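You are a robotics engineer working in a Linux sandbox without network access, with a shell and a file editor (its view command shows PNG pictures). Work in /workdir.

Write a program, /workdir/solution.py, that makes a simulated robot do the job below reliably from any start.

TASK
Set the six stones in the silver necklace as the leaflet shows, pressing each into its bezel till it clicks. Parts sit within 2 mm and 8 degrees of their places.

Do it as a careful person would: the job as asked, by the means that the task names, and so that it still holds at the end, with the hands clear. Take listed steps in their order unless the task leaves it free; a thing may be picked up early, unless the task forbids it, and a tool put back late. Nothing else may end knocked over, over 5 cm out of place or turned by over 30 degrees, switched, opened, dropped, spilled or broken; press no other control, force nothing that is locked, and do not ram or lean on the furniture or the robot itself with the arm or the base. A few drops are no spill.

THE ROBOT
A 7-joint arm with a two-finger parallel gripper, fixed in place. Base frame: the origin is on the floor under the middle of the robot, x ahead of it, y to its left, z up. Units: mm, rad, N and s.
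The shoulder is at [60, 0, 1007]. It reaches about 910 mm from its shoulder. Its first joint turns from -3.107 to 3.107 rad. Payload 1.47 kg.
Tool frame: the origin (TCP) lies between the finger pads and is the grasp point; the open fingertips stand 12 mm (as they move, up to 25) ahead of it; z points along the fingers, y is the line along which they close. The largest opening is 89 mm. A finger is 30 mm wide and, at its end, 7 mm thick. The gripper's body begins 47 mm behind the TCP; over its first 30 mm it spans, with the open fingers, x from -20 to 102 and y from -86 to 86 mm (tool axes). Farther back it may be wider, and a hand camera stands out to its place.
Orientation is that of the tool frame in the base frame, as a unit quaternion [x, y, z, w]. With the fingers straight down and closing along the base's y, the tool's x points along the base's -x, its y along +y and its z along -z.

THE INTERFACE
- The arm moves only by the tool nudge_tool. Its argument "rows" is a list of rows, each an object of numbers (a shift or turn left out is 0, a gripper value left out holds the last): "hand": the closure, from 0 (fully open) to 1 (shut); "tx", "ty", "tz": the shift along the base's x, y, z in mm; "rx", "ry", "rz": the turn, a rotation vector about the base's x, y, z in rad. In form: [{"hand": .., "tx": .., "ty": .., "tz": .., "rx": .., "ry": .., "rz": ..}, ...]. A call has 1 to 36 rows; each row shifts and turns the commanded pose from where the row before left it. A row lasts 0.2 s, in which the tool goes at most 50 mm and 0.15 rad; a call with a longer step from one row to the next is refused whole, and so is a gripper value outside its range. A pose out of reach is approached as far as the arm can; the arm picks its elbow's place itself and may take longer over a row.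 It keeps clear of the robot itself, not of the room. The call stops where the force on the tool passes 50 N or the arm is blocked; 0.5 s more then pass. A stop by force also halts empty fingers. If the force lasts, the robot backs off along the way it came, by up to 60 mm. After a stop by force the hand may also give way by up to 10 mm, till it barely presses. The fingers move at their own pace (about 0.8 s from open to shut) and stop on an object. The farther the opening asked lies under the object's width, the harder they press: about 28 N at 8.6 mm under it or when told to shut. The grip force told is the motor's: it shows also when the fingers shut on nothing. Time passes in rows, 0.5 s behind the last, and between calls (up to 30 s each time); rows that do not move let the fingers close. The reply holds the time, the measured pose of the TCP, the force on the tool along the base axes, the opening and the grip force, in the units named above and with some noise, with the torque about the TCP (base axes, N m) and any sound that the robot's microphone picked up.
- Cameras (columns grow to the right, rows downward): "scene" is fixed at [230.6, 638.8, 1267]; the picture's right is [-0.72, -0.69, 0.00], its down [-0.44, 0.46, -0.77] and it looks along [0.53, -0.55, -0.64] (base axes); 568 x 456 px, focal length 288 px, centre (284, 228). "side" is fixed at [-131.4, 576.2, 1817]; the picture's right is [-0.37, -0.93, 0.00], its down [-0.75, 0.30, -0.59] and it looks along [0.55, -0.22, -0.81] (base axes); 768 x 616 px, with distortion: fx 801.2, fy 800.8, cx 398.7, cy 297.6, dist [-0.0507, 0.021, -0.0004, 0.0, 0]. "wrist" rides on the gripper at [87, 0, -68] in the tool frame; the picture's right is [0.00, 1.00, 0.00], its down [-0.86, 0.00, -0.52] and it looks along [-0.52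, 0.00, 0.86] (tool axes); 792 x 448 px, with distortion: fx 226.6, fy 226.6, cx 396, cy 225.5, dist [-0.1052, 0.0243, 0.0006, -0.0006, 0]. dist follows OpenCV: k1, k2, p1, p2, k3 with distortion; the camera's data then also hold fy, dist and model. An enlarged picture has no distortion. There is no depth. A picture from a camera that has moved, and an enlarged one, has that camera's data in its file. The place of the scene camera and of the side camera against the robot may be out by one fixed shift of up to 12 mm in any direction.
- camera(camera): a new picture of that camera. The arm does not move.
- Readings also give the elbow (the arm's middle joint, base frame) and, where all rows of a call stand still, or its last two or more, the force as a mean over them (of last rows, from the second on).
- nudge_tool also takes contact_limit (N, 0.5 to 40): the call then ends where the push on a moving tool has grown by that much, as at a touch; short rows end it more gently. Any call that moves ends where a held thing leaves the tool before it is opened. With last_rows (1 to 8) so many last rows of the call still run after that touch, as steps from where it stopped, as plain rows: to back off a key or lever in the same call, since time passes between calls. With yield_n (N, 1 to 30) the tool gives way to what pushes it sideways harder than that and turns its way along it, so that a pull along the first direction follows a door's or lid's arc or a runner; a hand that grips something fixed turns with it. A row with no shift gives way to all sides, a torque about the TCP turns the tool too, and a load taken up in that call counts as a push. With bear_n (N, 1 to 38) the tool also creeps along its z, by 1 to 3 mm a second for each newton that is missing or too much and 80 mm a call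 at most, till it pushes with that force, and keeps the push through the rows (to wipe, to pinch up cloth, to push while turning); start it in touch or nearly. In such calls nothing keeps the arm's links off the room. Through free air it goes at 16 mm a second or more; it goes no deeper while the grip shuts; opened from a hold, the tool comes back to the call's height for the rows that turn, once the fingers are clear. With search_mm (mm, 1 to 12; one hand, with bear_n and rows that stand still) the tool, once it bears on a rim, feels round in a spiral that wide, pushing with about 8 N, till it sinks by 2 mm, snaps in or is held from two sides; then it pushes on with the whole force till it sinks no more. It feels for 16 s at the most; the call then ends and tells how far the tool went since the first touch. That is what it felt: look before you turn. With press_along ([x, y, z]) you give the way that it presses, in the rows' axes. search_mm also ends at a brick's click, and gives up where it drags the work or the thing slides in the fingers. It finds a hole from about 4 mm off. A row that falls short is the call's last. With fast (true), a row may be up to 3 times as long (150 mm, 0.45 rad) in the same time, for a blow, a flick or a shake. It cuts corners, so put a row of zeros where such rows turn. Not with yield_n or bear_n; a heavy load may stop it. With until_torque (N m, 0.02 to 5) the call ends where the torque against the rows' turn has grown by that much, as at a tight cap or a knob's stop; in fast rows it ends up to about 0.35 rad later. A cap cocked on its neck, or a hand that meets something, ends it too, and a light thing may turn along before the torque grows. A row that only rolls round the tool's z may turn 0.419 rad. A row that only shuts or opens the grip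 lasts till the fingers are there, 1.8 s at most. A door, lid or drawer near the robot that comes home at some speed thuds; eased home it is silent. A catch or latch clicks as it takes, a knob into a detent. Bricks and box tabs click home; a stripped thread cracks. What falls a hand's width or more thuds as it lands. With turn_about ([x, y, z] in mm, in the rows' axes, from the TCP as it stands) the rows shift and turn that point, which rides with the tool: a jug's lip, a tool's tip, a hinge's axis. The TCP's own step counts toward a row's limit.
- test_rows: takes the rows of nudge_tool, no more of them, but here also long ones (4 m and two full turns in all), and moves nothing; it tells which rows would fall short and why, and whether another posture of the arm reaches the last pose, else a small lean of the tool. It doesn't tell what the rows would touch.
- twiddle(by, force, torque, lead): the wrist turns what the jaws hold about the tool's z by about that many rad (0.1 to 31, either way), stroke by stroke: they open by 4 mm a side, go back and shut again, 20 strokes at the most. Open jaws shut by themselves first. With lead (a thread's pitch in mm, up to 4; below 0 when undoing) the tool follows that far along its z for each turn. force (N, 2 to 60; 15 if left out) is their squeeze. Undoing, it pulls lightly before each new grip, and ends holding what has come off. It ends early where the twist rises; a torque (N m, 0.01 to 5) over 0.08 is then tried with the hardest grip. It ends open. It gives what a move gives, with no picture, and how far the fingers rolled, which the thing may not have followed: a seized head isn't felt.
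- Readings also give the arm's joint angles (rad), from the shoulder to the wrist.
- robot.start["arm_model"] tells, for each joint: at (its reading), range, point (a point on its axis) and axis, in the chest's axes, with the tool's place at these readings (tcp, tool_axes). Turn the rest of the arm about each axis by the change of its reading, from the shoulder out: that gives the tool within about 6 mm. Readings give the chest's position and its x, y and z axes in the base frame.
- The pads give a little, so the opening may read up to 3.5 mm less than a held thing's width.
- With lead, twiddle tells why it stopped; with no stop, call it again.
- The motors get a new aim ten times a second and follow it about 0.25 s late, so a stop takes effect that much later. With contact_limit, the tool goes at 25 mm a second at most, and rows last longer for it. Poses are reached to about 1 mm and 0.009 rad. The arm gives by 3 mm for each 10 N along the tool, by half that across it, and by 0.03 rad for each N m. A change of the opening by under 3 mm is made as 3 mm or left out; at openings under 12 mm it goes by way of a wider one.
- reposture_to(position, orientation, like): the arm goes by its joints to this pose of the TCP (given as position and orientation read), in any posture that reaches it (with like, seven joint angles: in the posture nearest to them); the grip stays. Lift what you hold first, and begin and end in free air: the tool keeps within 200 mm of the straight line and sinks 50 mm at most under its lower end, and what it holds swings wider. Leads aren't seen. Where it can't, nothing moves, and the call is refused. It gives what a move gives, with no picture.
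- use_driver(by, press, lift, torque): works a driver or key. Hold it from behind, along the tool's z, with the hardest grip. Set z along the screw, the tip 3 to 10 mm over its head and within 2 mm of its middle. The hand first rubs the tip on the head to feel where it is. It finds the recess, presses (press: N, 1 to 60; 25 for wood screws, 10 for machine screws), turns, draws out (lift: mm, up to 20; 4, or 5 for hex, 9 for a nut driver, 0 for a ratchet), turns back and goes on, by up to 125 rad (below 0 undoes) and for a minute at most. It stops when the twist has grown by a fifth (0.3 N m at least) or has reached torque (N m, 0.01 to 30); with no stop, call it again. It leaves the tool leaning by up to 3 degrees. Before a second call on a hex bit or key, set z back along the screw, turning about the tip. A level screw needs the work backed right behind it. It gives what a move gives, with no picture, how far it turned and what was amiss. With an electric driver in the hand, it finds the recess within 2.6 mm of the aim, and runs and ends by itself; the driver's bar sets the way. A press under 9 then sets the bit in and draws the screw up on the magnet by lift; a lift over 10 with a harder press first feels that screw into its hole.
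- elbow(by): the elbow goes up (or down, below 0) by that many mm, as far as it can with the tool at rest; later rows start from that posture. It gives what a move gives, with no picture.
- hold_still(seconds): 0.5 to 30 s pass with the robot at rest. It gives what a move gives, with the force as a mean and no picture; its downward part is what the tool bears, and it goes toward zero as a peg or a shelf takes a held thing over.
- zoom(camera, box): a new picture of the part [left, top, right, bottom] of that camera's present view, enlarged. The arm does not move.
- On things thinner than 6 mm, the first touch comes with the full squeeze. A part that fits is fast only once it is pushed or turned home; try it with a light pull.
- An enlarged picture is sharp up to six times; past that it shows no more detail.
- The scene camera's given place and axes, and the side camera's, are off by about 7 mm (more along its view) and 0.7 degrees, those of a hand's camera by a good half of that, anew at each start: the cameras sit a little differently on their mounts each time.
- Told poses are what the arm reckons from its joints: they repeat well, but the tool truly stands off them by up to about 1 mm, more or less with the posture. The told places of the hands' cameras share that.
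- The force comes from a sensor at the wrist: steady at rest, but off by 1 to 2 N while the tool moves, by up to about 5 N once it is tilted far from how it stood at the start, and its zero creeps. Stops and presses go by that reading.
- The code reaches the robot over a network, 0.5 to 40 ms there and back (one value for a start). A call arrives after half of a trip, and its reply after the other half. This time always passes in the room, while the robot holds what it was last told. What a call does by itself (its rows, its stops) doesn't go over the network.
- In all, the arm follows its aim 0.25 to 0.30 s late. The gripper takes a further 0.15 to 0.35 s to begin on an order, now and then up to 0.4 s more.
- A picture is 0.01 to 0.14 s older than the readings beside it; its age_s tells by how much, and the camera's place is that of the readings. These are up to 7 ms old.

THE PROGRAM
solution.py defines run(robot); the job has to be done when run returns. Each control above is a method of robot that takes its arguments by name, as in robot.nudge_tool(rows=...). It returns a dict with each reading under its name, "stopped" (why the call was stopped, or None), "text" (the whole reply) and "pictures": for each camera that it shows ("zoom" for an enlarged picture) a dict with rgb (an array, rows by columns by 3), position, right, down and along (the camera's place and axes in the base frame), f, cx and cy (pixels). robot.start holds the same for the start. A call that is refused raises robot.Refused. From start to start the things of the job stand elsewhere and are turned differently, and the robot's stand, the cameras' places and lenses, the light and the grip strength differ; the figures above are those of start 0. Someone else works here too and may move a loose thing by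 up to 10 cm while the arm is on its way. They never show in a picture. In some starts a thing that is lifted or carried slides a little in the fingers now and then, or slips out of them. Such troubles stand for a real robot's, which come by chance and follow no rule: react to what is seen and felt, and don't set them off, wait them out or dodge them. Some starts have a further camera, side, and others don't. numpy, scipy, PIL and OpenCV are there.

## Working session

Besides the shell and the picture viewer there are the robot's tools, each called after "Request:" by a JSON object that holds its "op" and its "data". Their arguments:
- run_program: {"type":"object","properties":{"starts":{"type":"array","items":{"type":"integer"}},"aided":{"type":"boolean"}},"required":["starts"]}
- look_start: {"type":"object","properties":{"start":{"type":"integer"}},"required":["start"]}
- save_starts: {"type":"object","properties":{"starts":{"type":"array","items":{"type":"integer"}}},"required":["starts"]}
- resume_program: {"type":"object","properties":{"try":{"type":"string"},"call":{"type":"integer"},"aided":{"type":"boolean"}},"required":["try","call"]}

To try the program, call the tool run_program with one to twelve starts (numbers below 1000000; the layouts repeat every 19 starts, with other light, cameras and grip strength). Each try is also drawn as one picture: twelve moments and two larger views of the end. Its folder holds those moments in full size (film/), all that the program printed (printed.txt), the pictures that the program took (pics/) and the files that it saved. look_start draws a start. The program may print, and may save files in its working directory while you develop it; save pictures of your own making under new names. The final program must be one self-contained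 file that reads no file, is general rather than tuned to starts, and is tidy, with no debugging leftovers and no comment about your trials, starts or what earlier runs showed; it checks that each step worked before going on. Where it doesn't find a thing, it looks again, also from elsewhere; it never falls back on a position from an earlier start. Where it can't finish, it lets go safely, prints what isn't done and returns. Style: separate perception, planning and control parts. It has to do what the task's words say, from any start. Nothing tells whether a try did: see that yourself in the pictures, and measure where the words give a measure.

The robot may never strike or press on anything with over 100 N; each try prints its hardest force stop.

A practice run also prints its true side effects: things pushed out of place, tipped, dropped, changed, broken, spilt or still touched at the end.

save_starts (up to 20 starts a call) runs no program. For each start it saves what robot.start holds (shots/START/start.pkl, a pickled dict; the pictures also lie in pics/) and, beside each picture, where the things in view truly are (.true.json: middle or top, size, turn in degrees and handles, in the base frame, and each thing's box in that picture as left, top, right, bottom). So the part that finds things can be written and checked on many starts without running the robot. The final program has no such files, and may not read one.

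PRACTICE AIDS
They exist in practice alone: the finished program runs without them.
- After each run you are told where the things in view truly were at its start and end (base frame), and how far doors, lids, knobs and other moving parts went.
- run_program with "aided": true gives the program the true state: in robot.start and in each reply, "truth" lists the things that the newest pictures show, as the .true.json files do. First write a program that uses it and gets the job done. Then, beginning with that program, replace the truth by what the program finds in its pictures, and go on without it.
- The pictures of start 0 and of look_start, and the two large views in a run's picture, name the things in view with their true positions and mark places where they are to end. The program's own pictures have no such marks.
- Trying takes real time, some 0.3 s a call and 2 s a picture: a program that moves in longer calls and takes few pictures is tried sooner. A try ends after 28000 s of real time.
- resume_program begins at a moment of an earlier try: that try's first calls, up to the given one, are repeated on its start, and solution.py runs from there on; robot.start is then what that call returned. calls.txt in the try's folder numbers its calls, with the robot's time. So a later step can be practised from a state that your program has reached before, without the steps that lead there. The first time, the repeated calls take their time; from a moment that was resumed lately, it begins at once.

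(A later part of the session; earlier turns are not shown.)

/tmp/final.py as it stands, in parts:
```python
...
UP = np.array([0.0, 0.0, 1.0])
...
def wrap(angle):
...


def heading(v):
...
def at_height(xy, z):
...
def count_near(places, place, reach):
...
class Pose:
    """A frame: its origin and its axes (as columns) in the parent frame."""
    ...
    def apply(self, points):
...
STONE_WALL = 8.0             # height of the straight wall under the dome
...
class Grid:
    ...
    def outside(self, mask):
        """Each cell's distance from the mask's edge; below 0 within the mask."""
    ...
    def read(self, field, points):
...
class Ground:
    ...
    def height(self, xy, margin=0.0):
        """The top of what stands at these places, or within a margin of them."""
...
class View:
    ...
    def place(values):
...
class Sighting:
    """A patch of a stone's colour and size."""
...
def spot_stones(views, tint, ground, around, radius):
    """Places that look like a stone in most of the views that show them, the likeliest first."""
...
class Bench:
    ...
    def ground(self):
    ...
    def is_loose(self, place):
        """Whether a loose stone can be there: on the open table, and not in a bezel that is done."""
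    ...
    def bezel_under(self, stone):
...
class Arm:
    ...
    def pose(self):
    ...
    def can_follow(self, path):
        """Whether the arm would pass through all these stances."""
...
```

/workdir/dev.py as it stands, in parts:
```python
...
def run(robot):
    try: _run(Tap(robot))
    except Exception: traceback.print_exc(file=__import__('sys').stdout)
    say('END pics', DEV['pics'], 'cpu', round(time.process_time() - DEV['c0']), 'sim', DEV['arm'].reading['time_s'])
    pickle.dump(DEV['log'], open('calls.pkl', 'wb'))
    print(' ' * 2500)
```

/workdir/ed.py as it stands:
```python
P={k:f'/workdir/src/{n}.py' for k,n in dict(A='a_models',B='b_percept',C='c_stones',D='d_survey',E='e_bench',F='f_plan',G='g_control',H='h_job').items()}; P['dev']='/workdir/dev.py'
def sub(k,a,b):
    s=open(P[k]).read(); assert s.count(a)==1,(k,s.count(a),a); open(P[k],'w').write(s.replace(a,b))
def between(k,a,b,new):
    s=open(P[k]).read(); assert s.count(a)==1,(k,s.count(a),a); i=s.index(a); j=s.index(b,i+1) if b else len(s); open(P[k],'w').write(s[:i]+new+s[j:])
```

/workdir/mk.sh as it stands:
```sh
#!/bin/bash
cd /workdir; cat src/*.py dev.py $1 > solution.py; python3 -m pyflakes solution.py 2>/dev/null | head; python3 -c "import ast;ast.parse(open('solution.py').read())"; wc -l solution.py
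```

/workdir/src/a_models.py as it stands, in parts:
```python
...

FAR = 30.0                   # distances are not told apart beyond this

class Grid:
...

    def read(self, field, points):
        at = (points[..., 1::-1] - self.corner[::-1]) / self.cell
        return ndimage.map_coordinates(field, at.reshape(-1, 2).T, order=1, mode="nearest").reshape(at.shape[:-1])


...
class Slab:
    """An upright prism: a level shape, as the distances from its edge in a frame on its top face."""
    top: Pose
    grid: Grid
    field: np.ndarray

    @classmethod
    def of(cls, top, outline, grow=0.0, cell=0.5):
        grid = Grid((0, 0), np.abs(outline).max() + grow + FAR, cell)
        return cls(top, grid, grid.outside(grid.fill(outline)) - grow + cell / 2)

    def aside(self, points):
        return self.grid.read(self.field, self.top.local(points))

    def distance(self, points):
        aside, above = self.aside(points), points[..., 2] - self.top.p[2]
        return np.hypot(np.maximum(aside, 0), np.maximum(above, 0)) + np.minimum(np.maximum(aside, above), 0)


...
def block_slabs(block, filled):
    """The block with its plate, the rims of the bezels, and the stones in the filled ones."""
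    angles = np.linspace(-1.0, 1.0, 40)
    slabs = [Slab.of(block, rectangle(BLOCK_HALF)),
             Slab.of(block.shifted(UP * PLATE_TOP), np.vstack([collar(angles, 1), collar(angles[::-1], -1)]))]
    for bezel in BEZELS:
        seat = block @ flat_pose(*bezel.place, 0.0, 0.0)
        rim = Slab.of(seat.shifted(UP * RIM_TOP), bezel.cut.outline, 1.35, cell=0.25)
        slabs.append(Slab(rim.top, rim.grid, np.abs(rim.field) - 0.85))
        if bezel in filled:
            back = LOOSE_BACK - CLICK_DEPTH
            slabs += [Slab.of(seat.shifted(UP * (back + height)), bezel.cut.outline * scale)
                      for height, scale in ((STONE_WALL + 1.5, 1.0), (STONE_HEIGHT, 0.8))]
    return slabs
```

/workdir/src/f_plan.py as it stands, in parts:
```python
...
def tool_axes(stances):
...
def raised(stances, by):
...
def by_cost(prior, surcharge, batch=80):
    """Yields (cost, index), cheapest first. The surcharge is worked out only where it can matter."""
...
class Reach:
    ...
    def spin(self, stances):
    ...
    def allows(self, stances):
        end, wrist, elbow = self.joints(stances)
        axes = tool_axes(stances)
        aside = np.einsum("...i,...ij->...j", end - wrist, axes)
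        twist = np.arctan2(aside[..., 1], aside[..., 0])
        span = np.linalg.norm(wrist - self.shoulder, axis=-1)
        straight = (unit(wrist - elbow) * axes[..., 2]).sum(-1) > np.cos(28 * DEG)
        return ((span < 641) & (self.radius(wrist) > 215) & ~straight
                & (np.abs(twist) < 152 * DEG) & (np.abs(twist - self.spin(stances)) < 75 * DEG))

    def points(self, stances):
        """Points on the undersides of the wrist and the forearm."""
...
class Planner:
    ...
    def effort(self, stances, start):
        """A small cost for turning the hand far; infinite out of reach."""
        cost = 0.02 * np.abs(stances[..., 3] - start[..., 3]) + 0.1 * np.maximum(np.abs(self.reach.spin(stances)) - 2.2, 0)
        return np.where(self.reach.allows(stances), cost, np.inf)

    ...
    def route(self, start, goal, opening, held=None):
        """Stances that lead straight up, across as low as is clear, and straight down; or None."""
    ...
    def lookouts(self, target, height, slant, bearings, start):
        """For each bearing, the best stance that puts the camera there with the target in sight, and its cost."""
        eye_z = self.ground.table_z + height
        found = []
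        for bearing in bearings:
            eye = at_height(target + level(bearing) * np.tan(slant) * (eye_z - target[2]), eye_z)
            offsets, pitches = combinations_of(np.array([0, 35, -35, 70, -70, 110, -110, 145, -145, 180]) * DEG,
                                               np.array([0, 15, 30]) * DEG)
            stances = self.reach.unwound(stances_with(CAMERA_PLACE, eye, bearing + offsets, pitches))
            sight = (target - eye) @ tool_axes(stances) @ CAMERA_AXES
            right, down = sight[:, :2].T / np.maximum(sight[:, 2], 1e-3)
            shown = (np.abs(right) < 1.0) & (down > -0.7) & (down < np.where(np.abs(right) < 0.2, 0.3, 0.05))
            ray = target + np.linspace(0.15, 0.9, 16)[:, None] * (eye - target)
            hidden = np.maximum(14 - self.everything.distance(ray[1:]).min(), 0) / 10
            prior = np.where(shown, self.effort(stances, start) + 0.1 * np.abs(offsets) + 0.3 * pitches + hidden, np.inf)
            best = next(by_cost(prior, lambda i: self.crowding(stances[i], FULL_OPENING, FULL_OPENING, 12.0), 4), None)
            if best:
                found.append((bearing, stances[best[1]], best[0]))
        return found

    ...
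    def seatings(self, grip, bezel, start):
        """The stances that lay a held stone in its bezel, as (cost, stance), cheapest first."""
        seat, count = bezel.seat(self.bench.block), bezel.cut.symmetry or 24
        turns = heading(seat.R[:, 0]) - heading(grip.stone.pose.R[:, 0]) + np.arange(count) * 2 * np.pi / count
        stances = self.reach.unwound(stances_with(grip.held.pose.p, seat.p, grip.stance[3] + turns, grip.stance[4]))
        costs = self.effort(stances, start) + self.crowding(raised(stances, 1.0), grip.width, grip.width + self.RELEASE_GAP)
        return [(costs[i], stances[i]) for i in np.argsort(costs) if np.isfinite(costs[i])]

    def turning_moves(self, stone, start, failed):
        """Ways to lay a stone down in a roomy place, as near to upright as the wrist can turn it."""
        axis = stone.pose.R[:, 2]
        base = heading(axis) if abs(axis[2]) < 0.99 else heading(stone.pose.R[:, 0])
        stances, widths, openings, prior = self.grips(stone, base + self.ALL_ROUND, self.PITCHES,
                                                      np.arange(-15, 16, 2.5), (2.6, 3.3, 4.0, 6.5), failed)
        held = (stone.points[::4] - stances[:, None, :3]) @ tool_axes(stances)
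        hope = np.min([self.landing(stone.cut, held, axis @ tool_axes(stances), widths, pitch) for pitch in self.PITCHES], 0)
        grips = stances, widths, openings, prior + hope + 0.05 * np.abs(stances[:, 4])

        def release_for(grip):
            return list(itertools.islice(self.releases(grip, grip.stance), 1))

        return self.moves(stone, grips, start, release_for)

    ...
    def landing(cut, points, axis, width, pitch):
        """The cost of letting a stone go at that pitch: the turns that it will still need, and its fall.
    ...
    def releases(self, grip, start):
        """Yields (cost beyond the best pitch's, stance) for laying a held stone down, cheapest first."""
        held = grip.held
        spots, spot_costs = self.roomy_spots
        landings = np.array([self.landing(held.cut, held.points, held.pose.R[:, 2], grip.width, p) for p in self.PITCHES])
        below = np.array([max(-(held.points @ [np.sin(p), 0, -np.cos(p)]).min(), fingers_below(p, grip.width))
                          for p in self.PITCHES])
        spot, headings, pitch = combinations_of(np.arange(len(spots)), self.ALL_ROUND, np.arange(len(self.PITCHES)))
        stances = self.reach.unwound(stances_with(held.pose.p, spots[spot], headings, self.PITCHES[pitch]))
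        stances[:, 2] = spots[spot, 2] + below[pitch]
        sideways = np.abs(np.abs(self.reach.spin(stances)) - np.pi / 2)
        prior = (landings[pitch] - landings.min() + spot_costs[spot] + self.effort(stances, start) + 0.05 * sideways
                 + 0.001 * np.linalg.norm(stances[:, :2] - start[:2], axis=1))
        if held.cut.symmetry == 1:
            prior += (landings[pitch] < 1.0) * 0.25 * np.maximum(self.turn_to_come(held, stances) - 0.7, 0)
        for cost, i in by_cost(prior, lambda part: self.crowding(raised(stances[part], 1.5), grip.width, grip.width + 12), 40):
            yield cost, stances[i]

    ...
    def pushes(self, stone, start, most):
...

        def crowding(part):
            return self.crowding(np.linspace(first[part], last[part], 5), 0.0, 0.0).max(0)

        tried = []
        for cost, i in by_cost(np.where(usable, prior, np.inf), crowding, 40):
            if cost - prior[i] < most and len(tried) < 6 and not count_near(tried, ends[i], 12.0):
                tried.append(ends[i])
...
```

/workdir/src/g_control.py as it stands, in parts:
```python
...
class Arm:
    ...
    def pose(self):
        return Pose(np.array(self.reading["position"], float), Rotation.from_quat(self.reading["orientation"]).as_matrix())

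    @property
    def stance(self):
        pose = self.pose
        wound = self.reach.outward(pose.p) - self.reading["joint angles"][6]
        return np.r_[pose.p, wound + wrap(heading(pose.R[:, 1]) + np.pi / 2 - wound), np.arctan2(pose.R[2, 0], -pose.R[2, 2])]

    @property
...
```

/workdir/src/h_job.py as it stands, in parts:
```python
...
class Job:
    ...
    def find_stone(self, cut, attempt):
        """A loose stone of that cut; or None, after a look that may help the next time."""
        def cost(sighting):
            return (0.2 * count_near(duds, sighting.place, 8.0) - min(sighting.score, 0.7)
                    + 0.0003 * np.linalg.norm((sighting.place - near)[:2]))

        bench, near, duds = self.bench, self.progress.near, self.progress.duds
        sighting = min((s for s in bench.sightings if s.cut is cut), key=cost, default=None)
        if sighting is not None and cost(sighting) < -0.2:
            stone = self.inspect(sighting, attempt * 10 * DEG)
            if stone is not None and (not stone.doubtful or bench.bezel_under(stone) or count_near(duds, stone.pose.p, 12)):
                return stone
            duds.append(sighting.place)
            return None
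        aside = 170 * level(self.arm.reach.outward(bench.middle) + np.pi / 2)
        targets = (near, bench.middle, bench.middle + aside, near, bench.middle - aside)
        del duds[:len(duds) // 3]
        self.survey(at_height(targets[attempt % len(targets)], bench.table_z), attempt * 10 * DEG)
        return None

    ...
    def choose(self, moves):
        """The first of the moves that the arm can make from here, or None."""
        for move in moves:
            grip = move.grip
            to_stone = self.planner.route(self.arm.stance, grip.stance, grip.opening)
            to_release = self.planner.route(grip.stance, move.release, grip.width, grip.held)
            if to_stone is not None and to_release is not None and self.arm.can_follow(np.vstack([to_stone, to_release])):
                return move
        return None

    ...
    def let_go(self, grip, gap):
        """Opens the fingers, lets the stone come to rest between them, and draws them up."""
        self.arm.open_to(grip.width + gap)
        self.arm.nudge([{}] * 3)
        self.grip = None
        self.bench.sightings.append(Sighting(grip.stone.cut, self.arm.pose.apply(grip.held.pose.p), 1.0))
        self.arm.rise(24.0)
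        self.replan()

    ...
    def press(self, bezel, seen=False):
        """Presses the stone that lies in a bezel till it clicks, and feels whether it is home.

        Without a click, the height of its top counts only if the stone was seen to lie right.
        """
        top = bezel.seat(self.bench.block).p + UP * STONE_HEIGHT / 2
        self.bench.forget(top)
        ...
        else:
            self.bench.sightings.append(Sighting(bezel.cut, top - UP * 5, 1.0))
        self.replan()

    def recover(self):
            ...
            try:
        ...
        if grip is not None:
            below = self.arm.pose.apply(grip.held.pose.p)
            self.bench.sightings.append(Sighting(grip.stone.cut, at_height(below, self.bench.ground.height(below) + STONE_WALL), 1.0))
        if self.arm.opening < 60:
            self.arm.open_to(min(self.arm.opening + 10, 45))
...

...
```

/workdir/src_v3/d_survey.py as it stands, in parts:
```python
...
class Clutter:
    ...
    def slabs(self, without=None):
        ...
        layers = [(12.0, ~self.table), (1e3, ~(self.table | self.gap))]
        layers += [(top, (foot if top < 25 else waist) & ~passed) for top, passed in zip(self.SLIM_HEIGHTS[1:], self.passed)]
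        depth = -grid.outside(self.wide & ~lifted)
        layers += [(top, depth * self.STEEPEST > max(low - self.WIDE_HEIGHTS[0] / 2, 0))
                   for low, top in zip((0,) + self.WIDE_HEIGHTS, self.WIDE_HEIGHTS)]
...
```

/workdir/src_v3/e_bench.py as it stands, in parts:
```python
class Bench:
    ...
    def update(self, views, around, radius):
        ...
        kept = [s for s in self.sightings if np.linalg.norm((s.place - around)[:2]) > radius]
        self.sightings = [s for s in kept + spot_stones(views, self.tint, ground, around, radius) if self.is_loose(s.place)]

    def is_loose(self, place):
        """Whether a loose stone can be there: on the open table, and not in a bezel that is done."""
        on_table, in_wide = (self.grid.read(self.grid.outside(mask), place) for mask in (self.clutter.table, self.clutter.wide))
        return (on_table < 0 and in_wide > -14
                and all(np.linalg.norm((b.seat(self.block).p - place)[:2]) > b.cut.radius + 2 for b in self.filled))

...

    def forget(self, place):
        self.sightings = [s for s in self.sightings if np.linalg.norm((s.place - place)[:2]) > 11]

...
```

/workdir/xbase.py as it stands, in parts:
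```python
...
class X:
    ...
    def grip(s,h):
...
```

```bash
cd /workdir && python3 - <<'E'
from ed import *
sub('D','''        layers += [(top, (foot if top < 25 else waist) & ~passed) for top, passed in zip(self.SLIM_HEIGHTS[1:], self.passed)]
''','''        layers += [(top, (foot if top < 25 else waist) & ~passed)
                   for top, passed in zip(self.SLIM_HEIGHTS[1:], self.passed)]
''')
sub('E','''        self.sightings = [s for s in kept + spot_stones(views, self.tint, ground, around, radius) if self.is_loose(s.place)]
''','''        fresh = spot_stones(views, self.tint, ground, around, radius)
        self.sightings = [s for s in kept + fresh if self.is_loose(s.place)]
''')
sub('E','''        on_table, in_wide = (self.grid.read(self.grid.outside(mask), place) for mask in (self.clutter.table, self.clutter.wide))
        return (on_table < 0 and in_wide > -14
''','''        off_table, off_wide = (self.grid.read(self.grid.outside(mask), place)
                               for mask in (self.clutter.table, self.clutter.wide))
        return (off_table < 0 and off_wide > -14
''')
sub('E','''    def forget(self, place):''','''    def expect(self, cut, place):
        """Notes that a stone has probably come to lie at a place."""
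        self.sightings.append(Sighting(cut, at_height(place, self.ground.height(place) + STONE_WALL), 1.0))

    def forget(self, place):''')
sub('H','''        self.bench.sightings.append(Sighting(grip.stone.cut, self.arm.pose.apply(grip.held.pose.p), 1.0))
''','''        self.bench.expect(grip.stone.cut, self.arm.pose.apply(grip.held.pose.p))
''')
sub('H','''            self.bench.sightings.append(Sighting(bezel.cut, top - UP * 5, 1.0))
''','''            self.bench.expect(bezel.cut, top)
''')
sub('H','''            below = self.arm.pose.apply(grip.held.pose.p)
            self.bench.sightings.append(Sighting(grip.stone.cut, at_height(below, self.bench.ground.height(below) + STONE_WALL), 1.0))
''','''            self.bench.expect(grip.stone.cut, self.arm.pose.apply(grip.held.pose.p))
''')
sub('F','''        cost = 0.02 * np.abs(stances[..., 3] - start[..., 3]) + 0.1 * np.maximum(np.abs(self.reach.spin(stances)) - 2.2, 0)
''','''        turned, wound = np.abs(stances[..., 3] - start[..., 3]), np.abs(self.reach.spin(stances))
        cost = 0.02 * turned + 0.1 * np.maximum(wound - 2.2, 0)
''')
sub('F','''            prior = np.where(shown, self.effort(stances, start) + 0.1 * np.abs(offsets) + 0.3 * pitches + hidden, np.inf)
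''','''            prior = self.effort(stances, start) + 0.1 * np.abs(offsets) + 0.3 * pitches + hidden
            prior[~shown] = np.inf
''')
sub('F','''        costs = self.effort(stances, start) + self.crowding(raised(stances, 1.0), grip.width, grip.width + self.RELEASE_GAP)
''','''        costs = (self.effort(stances, start)
                 + self.crowding(raised(stances, 1.0), grip.width, grip.width + self.RELEASE_GAP))
''')
sub('F','''        held = (stone.points[::4] - stances[:, None, :3]) @ tool_axes(stances)
        hope = np.min([self.landing(stone.cut, held, axis @ tool_axes(stances), widths, pitch) for pitch in self.PITCHES], 0)
''','''        axes = tool_axes(stances)
        held = (stone.points[::4] - stances[:, None, :3]) @ axes
        hope = np.min([self.landing(stone.cut, held, axis @ axes, widths, pitch) for pitch in self.PITCHES], 0)
''')
sub('F','''        landings = np.array([self.landing(held.cut, held.points, held.pose.R[:, 2], grip.width, p) for p in self.PITCHES])
''','''        landings = np.array([self.landing(held.cut, held.points, held.pose.R[:, 2], grip.width, p)
                             for p in self.PITCHES])
''')
sub('F','''        for cost, i in by_cost(prior, lambda part: self.crowding(raised(stances[part], 1.5), grip.width, grip.width + 12), 40):
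''','''
        def crowding(part):
            return self.crowding(raised(stances[part], 1.5), grip.width, grip.width + 12)

        for cost, i in by_cost(prior, crowding, 40):
''')
sub('G','''        return Pose(np.array(self.reading["position"], float), Rotation.from_quat(self.reading["orientation"]).as_matrix())
''','''        axes = Rotation.from_quat(self.reading["orientation"]).as_matrix()
        return Pose(np.array(self.reading["position"], float), axes)
''')
sub('G','''        return np.r_[pose.p, wound + wrap(heading(pose.R[:, 1]) + np.pi / 2 - wound), np.arctan2(pose.R[2, 0], -pose.R[2, 2])]
''','''        hand_heading = wound + wrap(heading(pose.R[:, 1]) + np.pi / 2 - wound)
        return np.r_[pose.p, hand_heading, np.arctan2(pose.R[2, 0], -pose.R[2, 2])]
''')
sub('H','''            if stone is not None and (not stone.doubtful or bench.bezel_under(stone) or count_near(duds, stone.pose.p, 12)):
''','''            if stone and (not stone.doubtful or bench.bezel_under(stone) or count_near(duds, stone.pose.p, 12)):
''')
sub('H','''            to_stone = self.planner.route(self.arm.stance, grip.stance, grip.opening)
            to_release = self.planner.route(grip.stance, move.release, grip.width, grip.held)
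            if to_stone is not None and to_release is not None and self.arm.can_follow(np.vstack([to_stone, to_release])):
''','''            legs = [self.planner.route(self.arm.stance, grip.stance, grip.opening),
                    self.planner.route(grip.stance, move.release, grip.width, grip.held)]
            if all(leg is not None for leg in legs) and self.arm.can_follow(np.vstack(legs)):
''')
sub('A','''    def read(self, field, points):
        at = (points[..., 1::-1] - self.corner[::-1]) / self.cell
        return ndimage.map_coordinates(field, at''','''    def read(self, values, points):
        at = (points[..., 1::-1] - self.corner[::-1]) / self.cell
        return ndimage.map_coordinates(values, at''')
sub('A','''    field: np.ndarray''','''    distances: np.ndarray''')
sub('A','self.grid.read(self.field,','self.grid.read(self.distances,')
sub('A','np.abs(rim.field)','np.abs(rim.distances)')
sub('A','''FAR = 30.0 ''','''# ---- Solid things, for keeping clear of them --------------------------

FAR = 30.0 ''')
sub('dev',"""    except Exception: traceback""","""    except Exception: traceback""")
E
awk 'length>120{print FILENAME":"FNR": "$0}' src/*.py; grep -n '\.field' src/*.py *.py | head; cat > chk.py <<'E'
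import ast,glob,builtins,collections,re
src=''.join(open(f).read() for f in sorted(glob.glob('/workdir/src/*.py'))); T=ast.parse(src)
names=collections.Counter(re.findall(r'[A-Za-z_][A-Za-z_0-9]*',src))
for n in ast.walk(T):
    if isinstance(n,(ast.FunctionDef,ast.ClassDef)) and names[n.name]<2 and not n.name.startswith('__'): print('unused',n.name)
    if isinstance(n,ast.Name) and isinstance(n.ctx,ast.Store) and names[n.id]<2: print('unused var',n.id,n.lineno)
defined={n.id for n in ast.walk(T) if isinstance(n,ast.Name) and isinstance(n.ctx,ast.Store)}|{n.name for n in ast.walk(T) if isinstance(n,(ast.FunctionDef,ast.ClassDef,ast.ExceptHandler))}|{n.arg for n in ast.walk(T) if isinstance(n,ast.arg)}|{a.asname or a.name for n in ast.walk(T) if isinstance(n,(ast.Import,ast.ImportFrom)) for a in n.names}|set(dir(builtins))
print('undefined',{n.id for n in ast.walk(T) if isinstance(n,ast.Name)}-defined)
for f in ast.walk(T):
    if isinstance(f,ast.FunctionDef):
        st={n.id for n in ast.walk(f) if isinstance(n,ast.Name) and isinstance(n.ctx,ast.Store)}|{a.arg for a in f.args.args}; ld={n.id for n in ast.walk(f) if isinstance(n,ast.Name) and isinstance(n.ctx,ast.Load)}
        if st-ld-{'_','self','cls'}: print('unused local',f.name,st-ld-{'_','self','cls'})
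print(re.findall(r'\n\n\n\n+',src), len(src.splitlines()))
E
python3 chk.py; ./mk.sh
```

```text
solution.py:257:        return self.grid.read(self.field, self.top.local(points))
solution.py:300:        slabs.append(Slab(rim.top, rim.grid, np.abs(rim.field) - 0.85))
undefined set()
[] 1968
2047 solution.py
```

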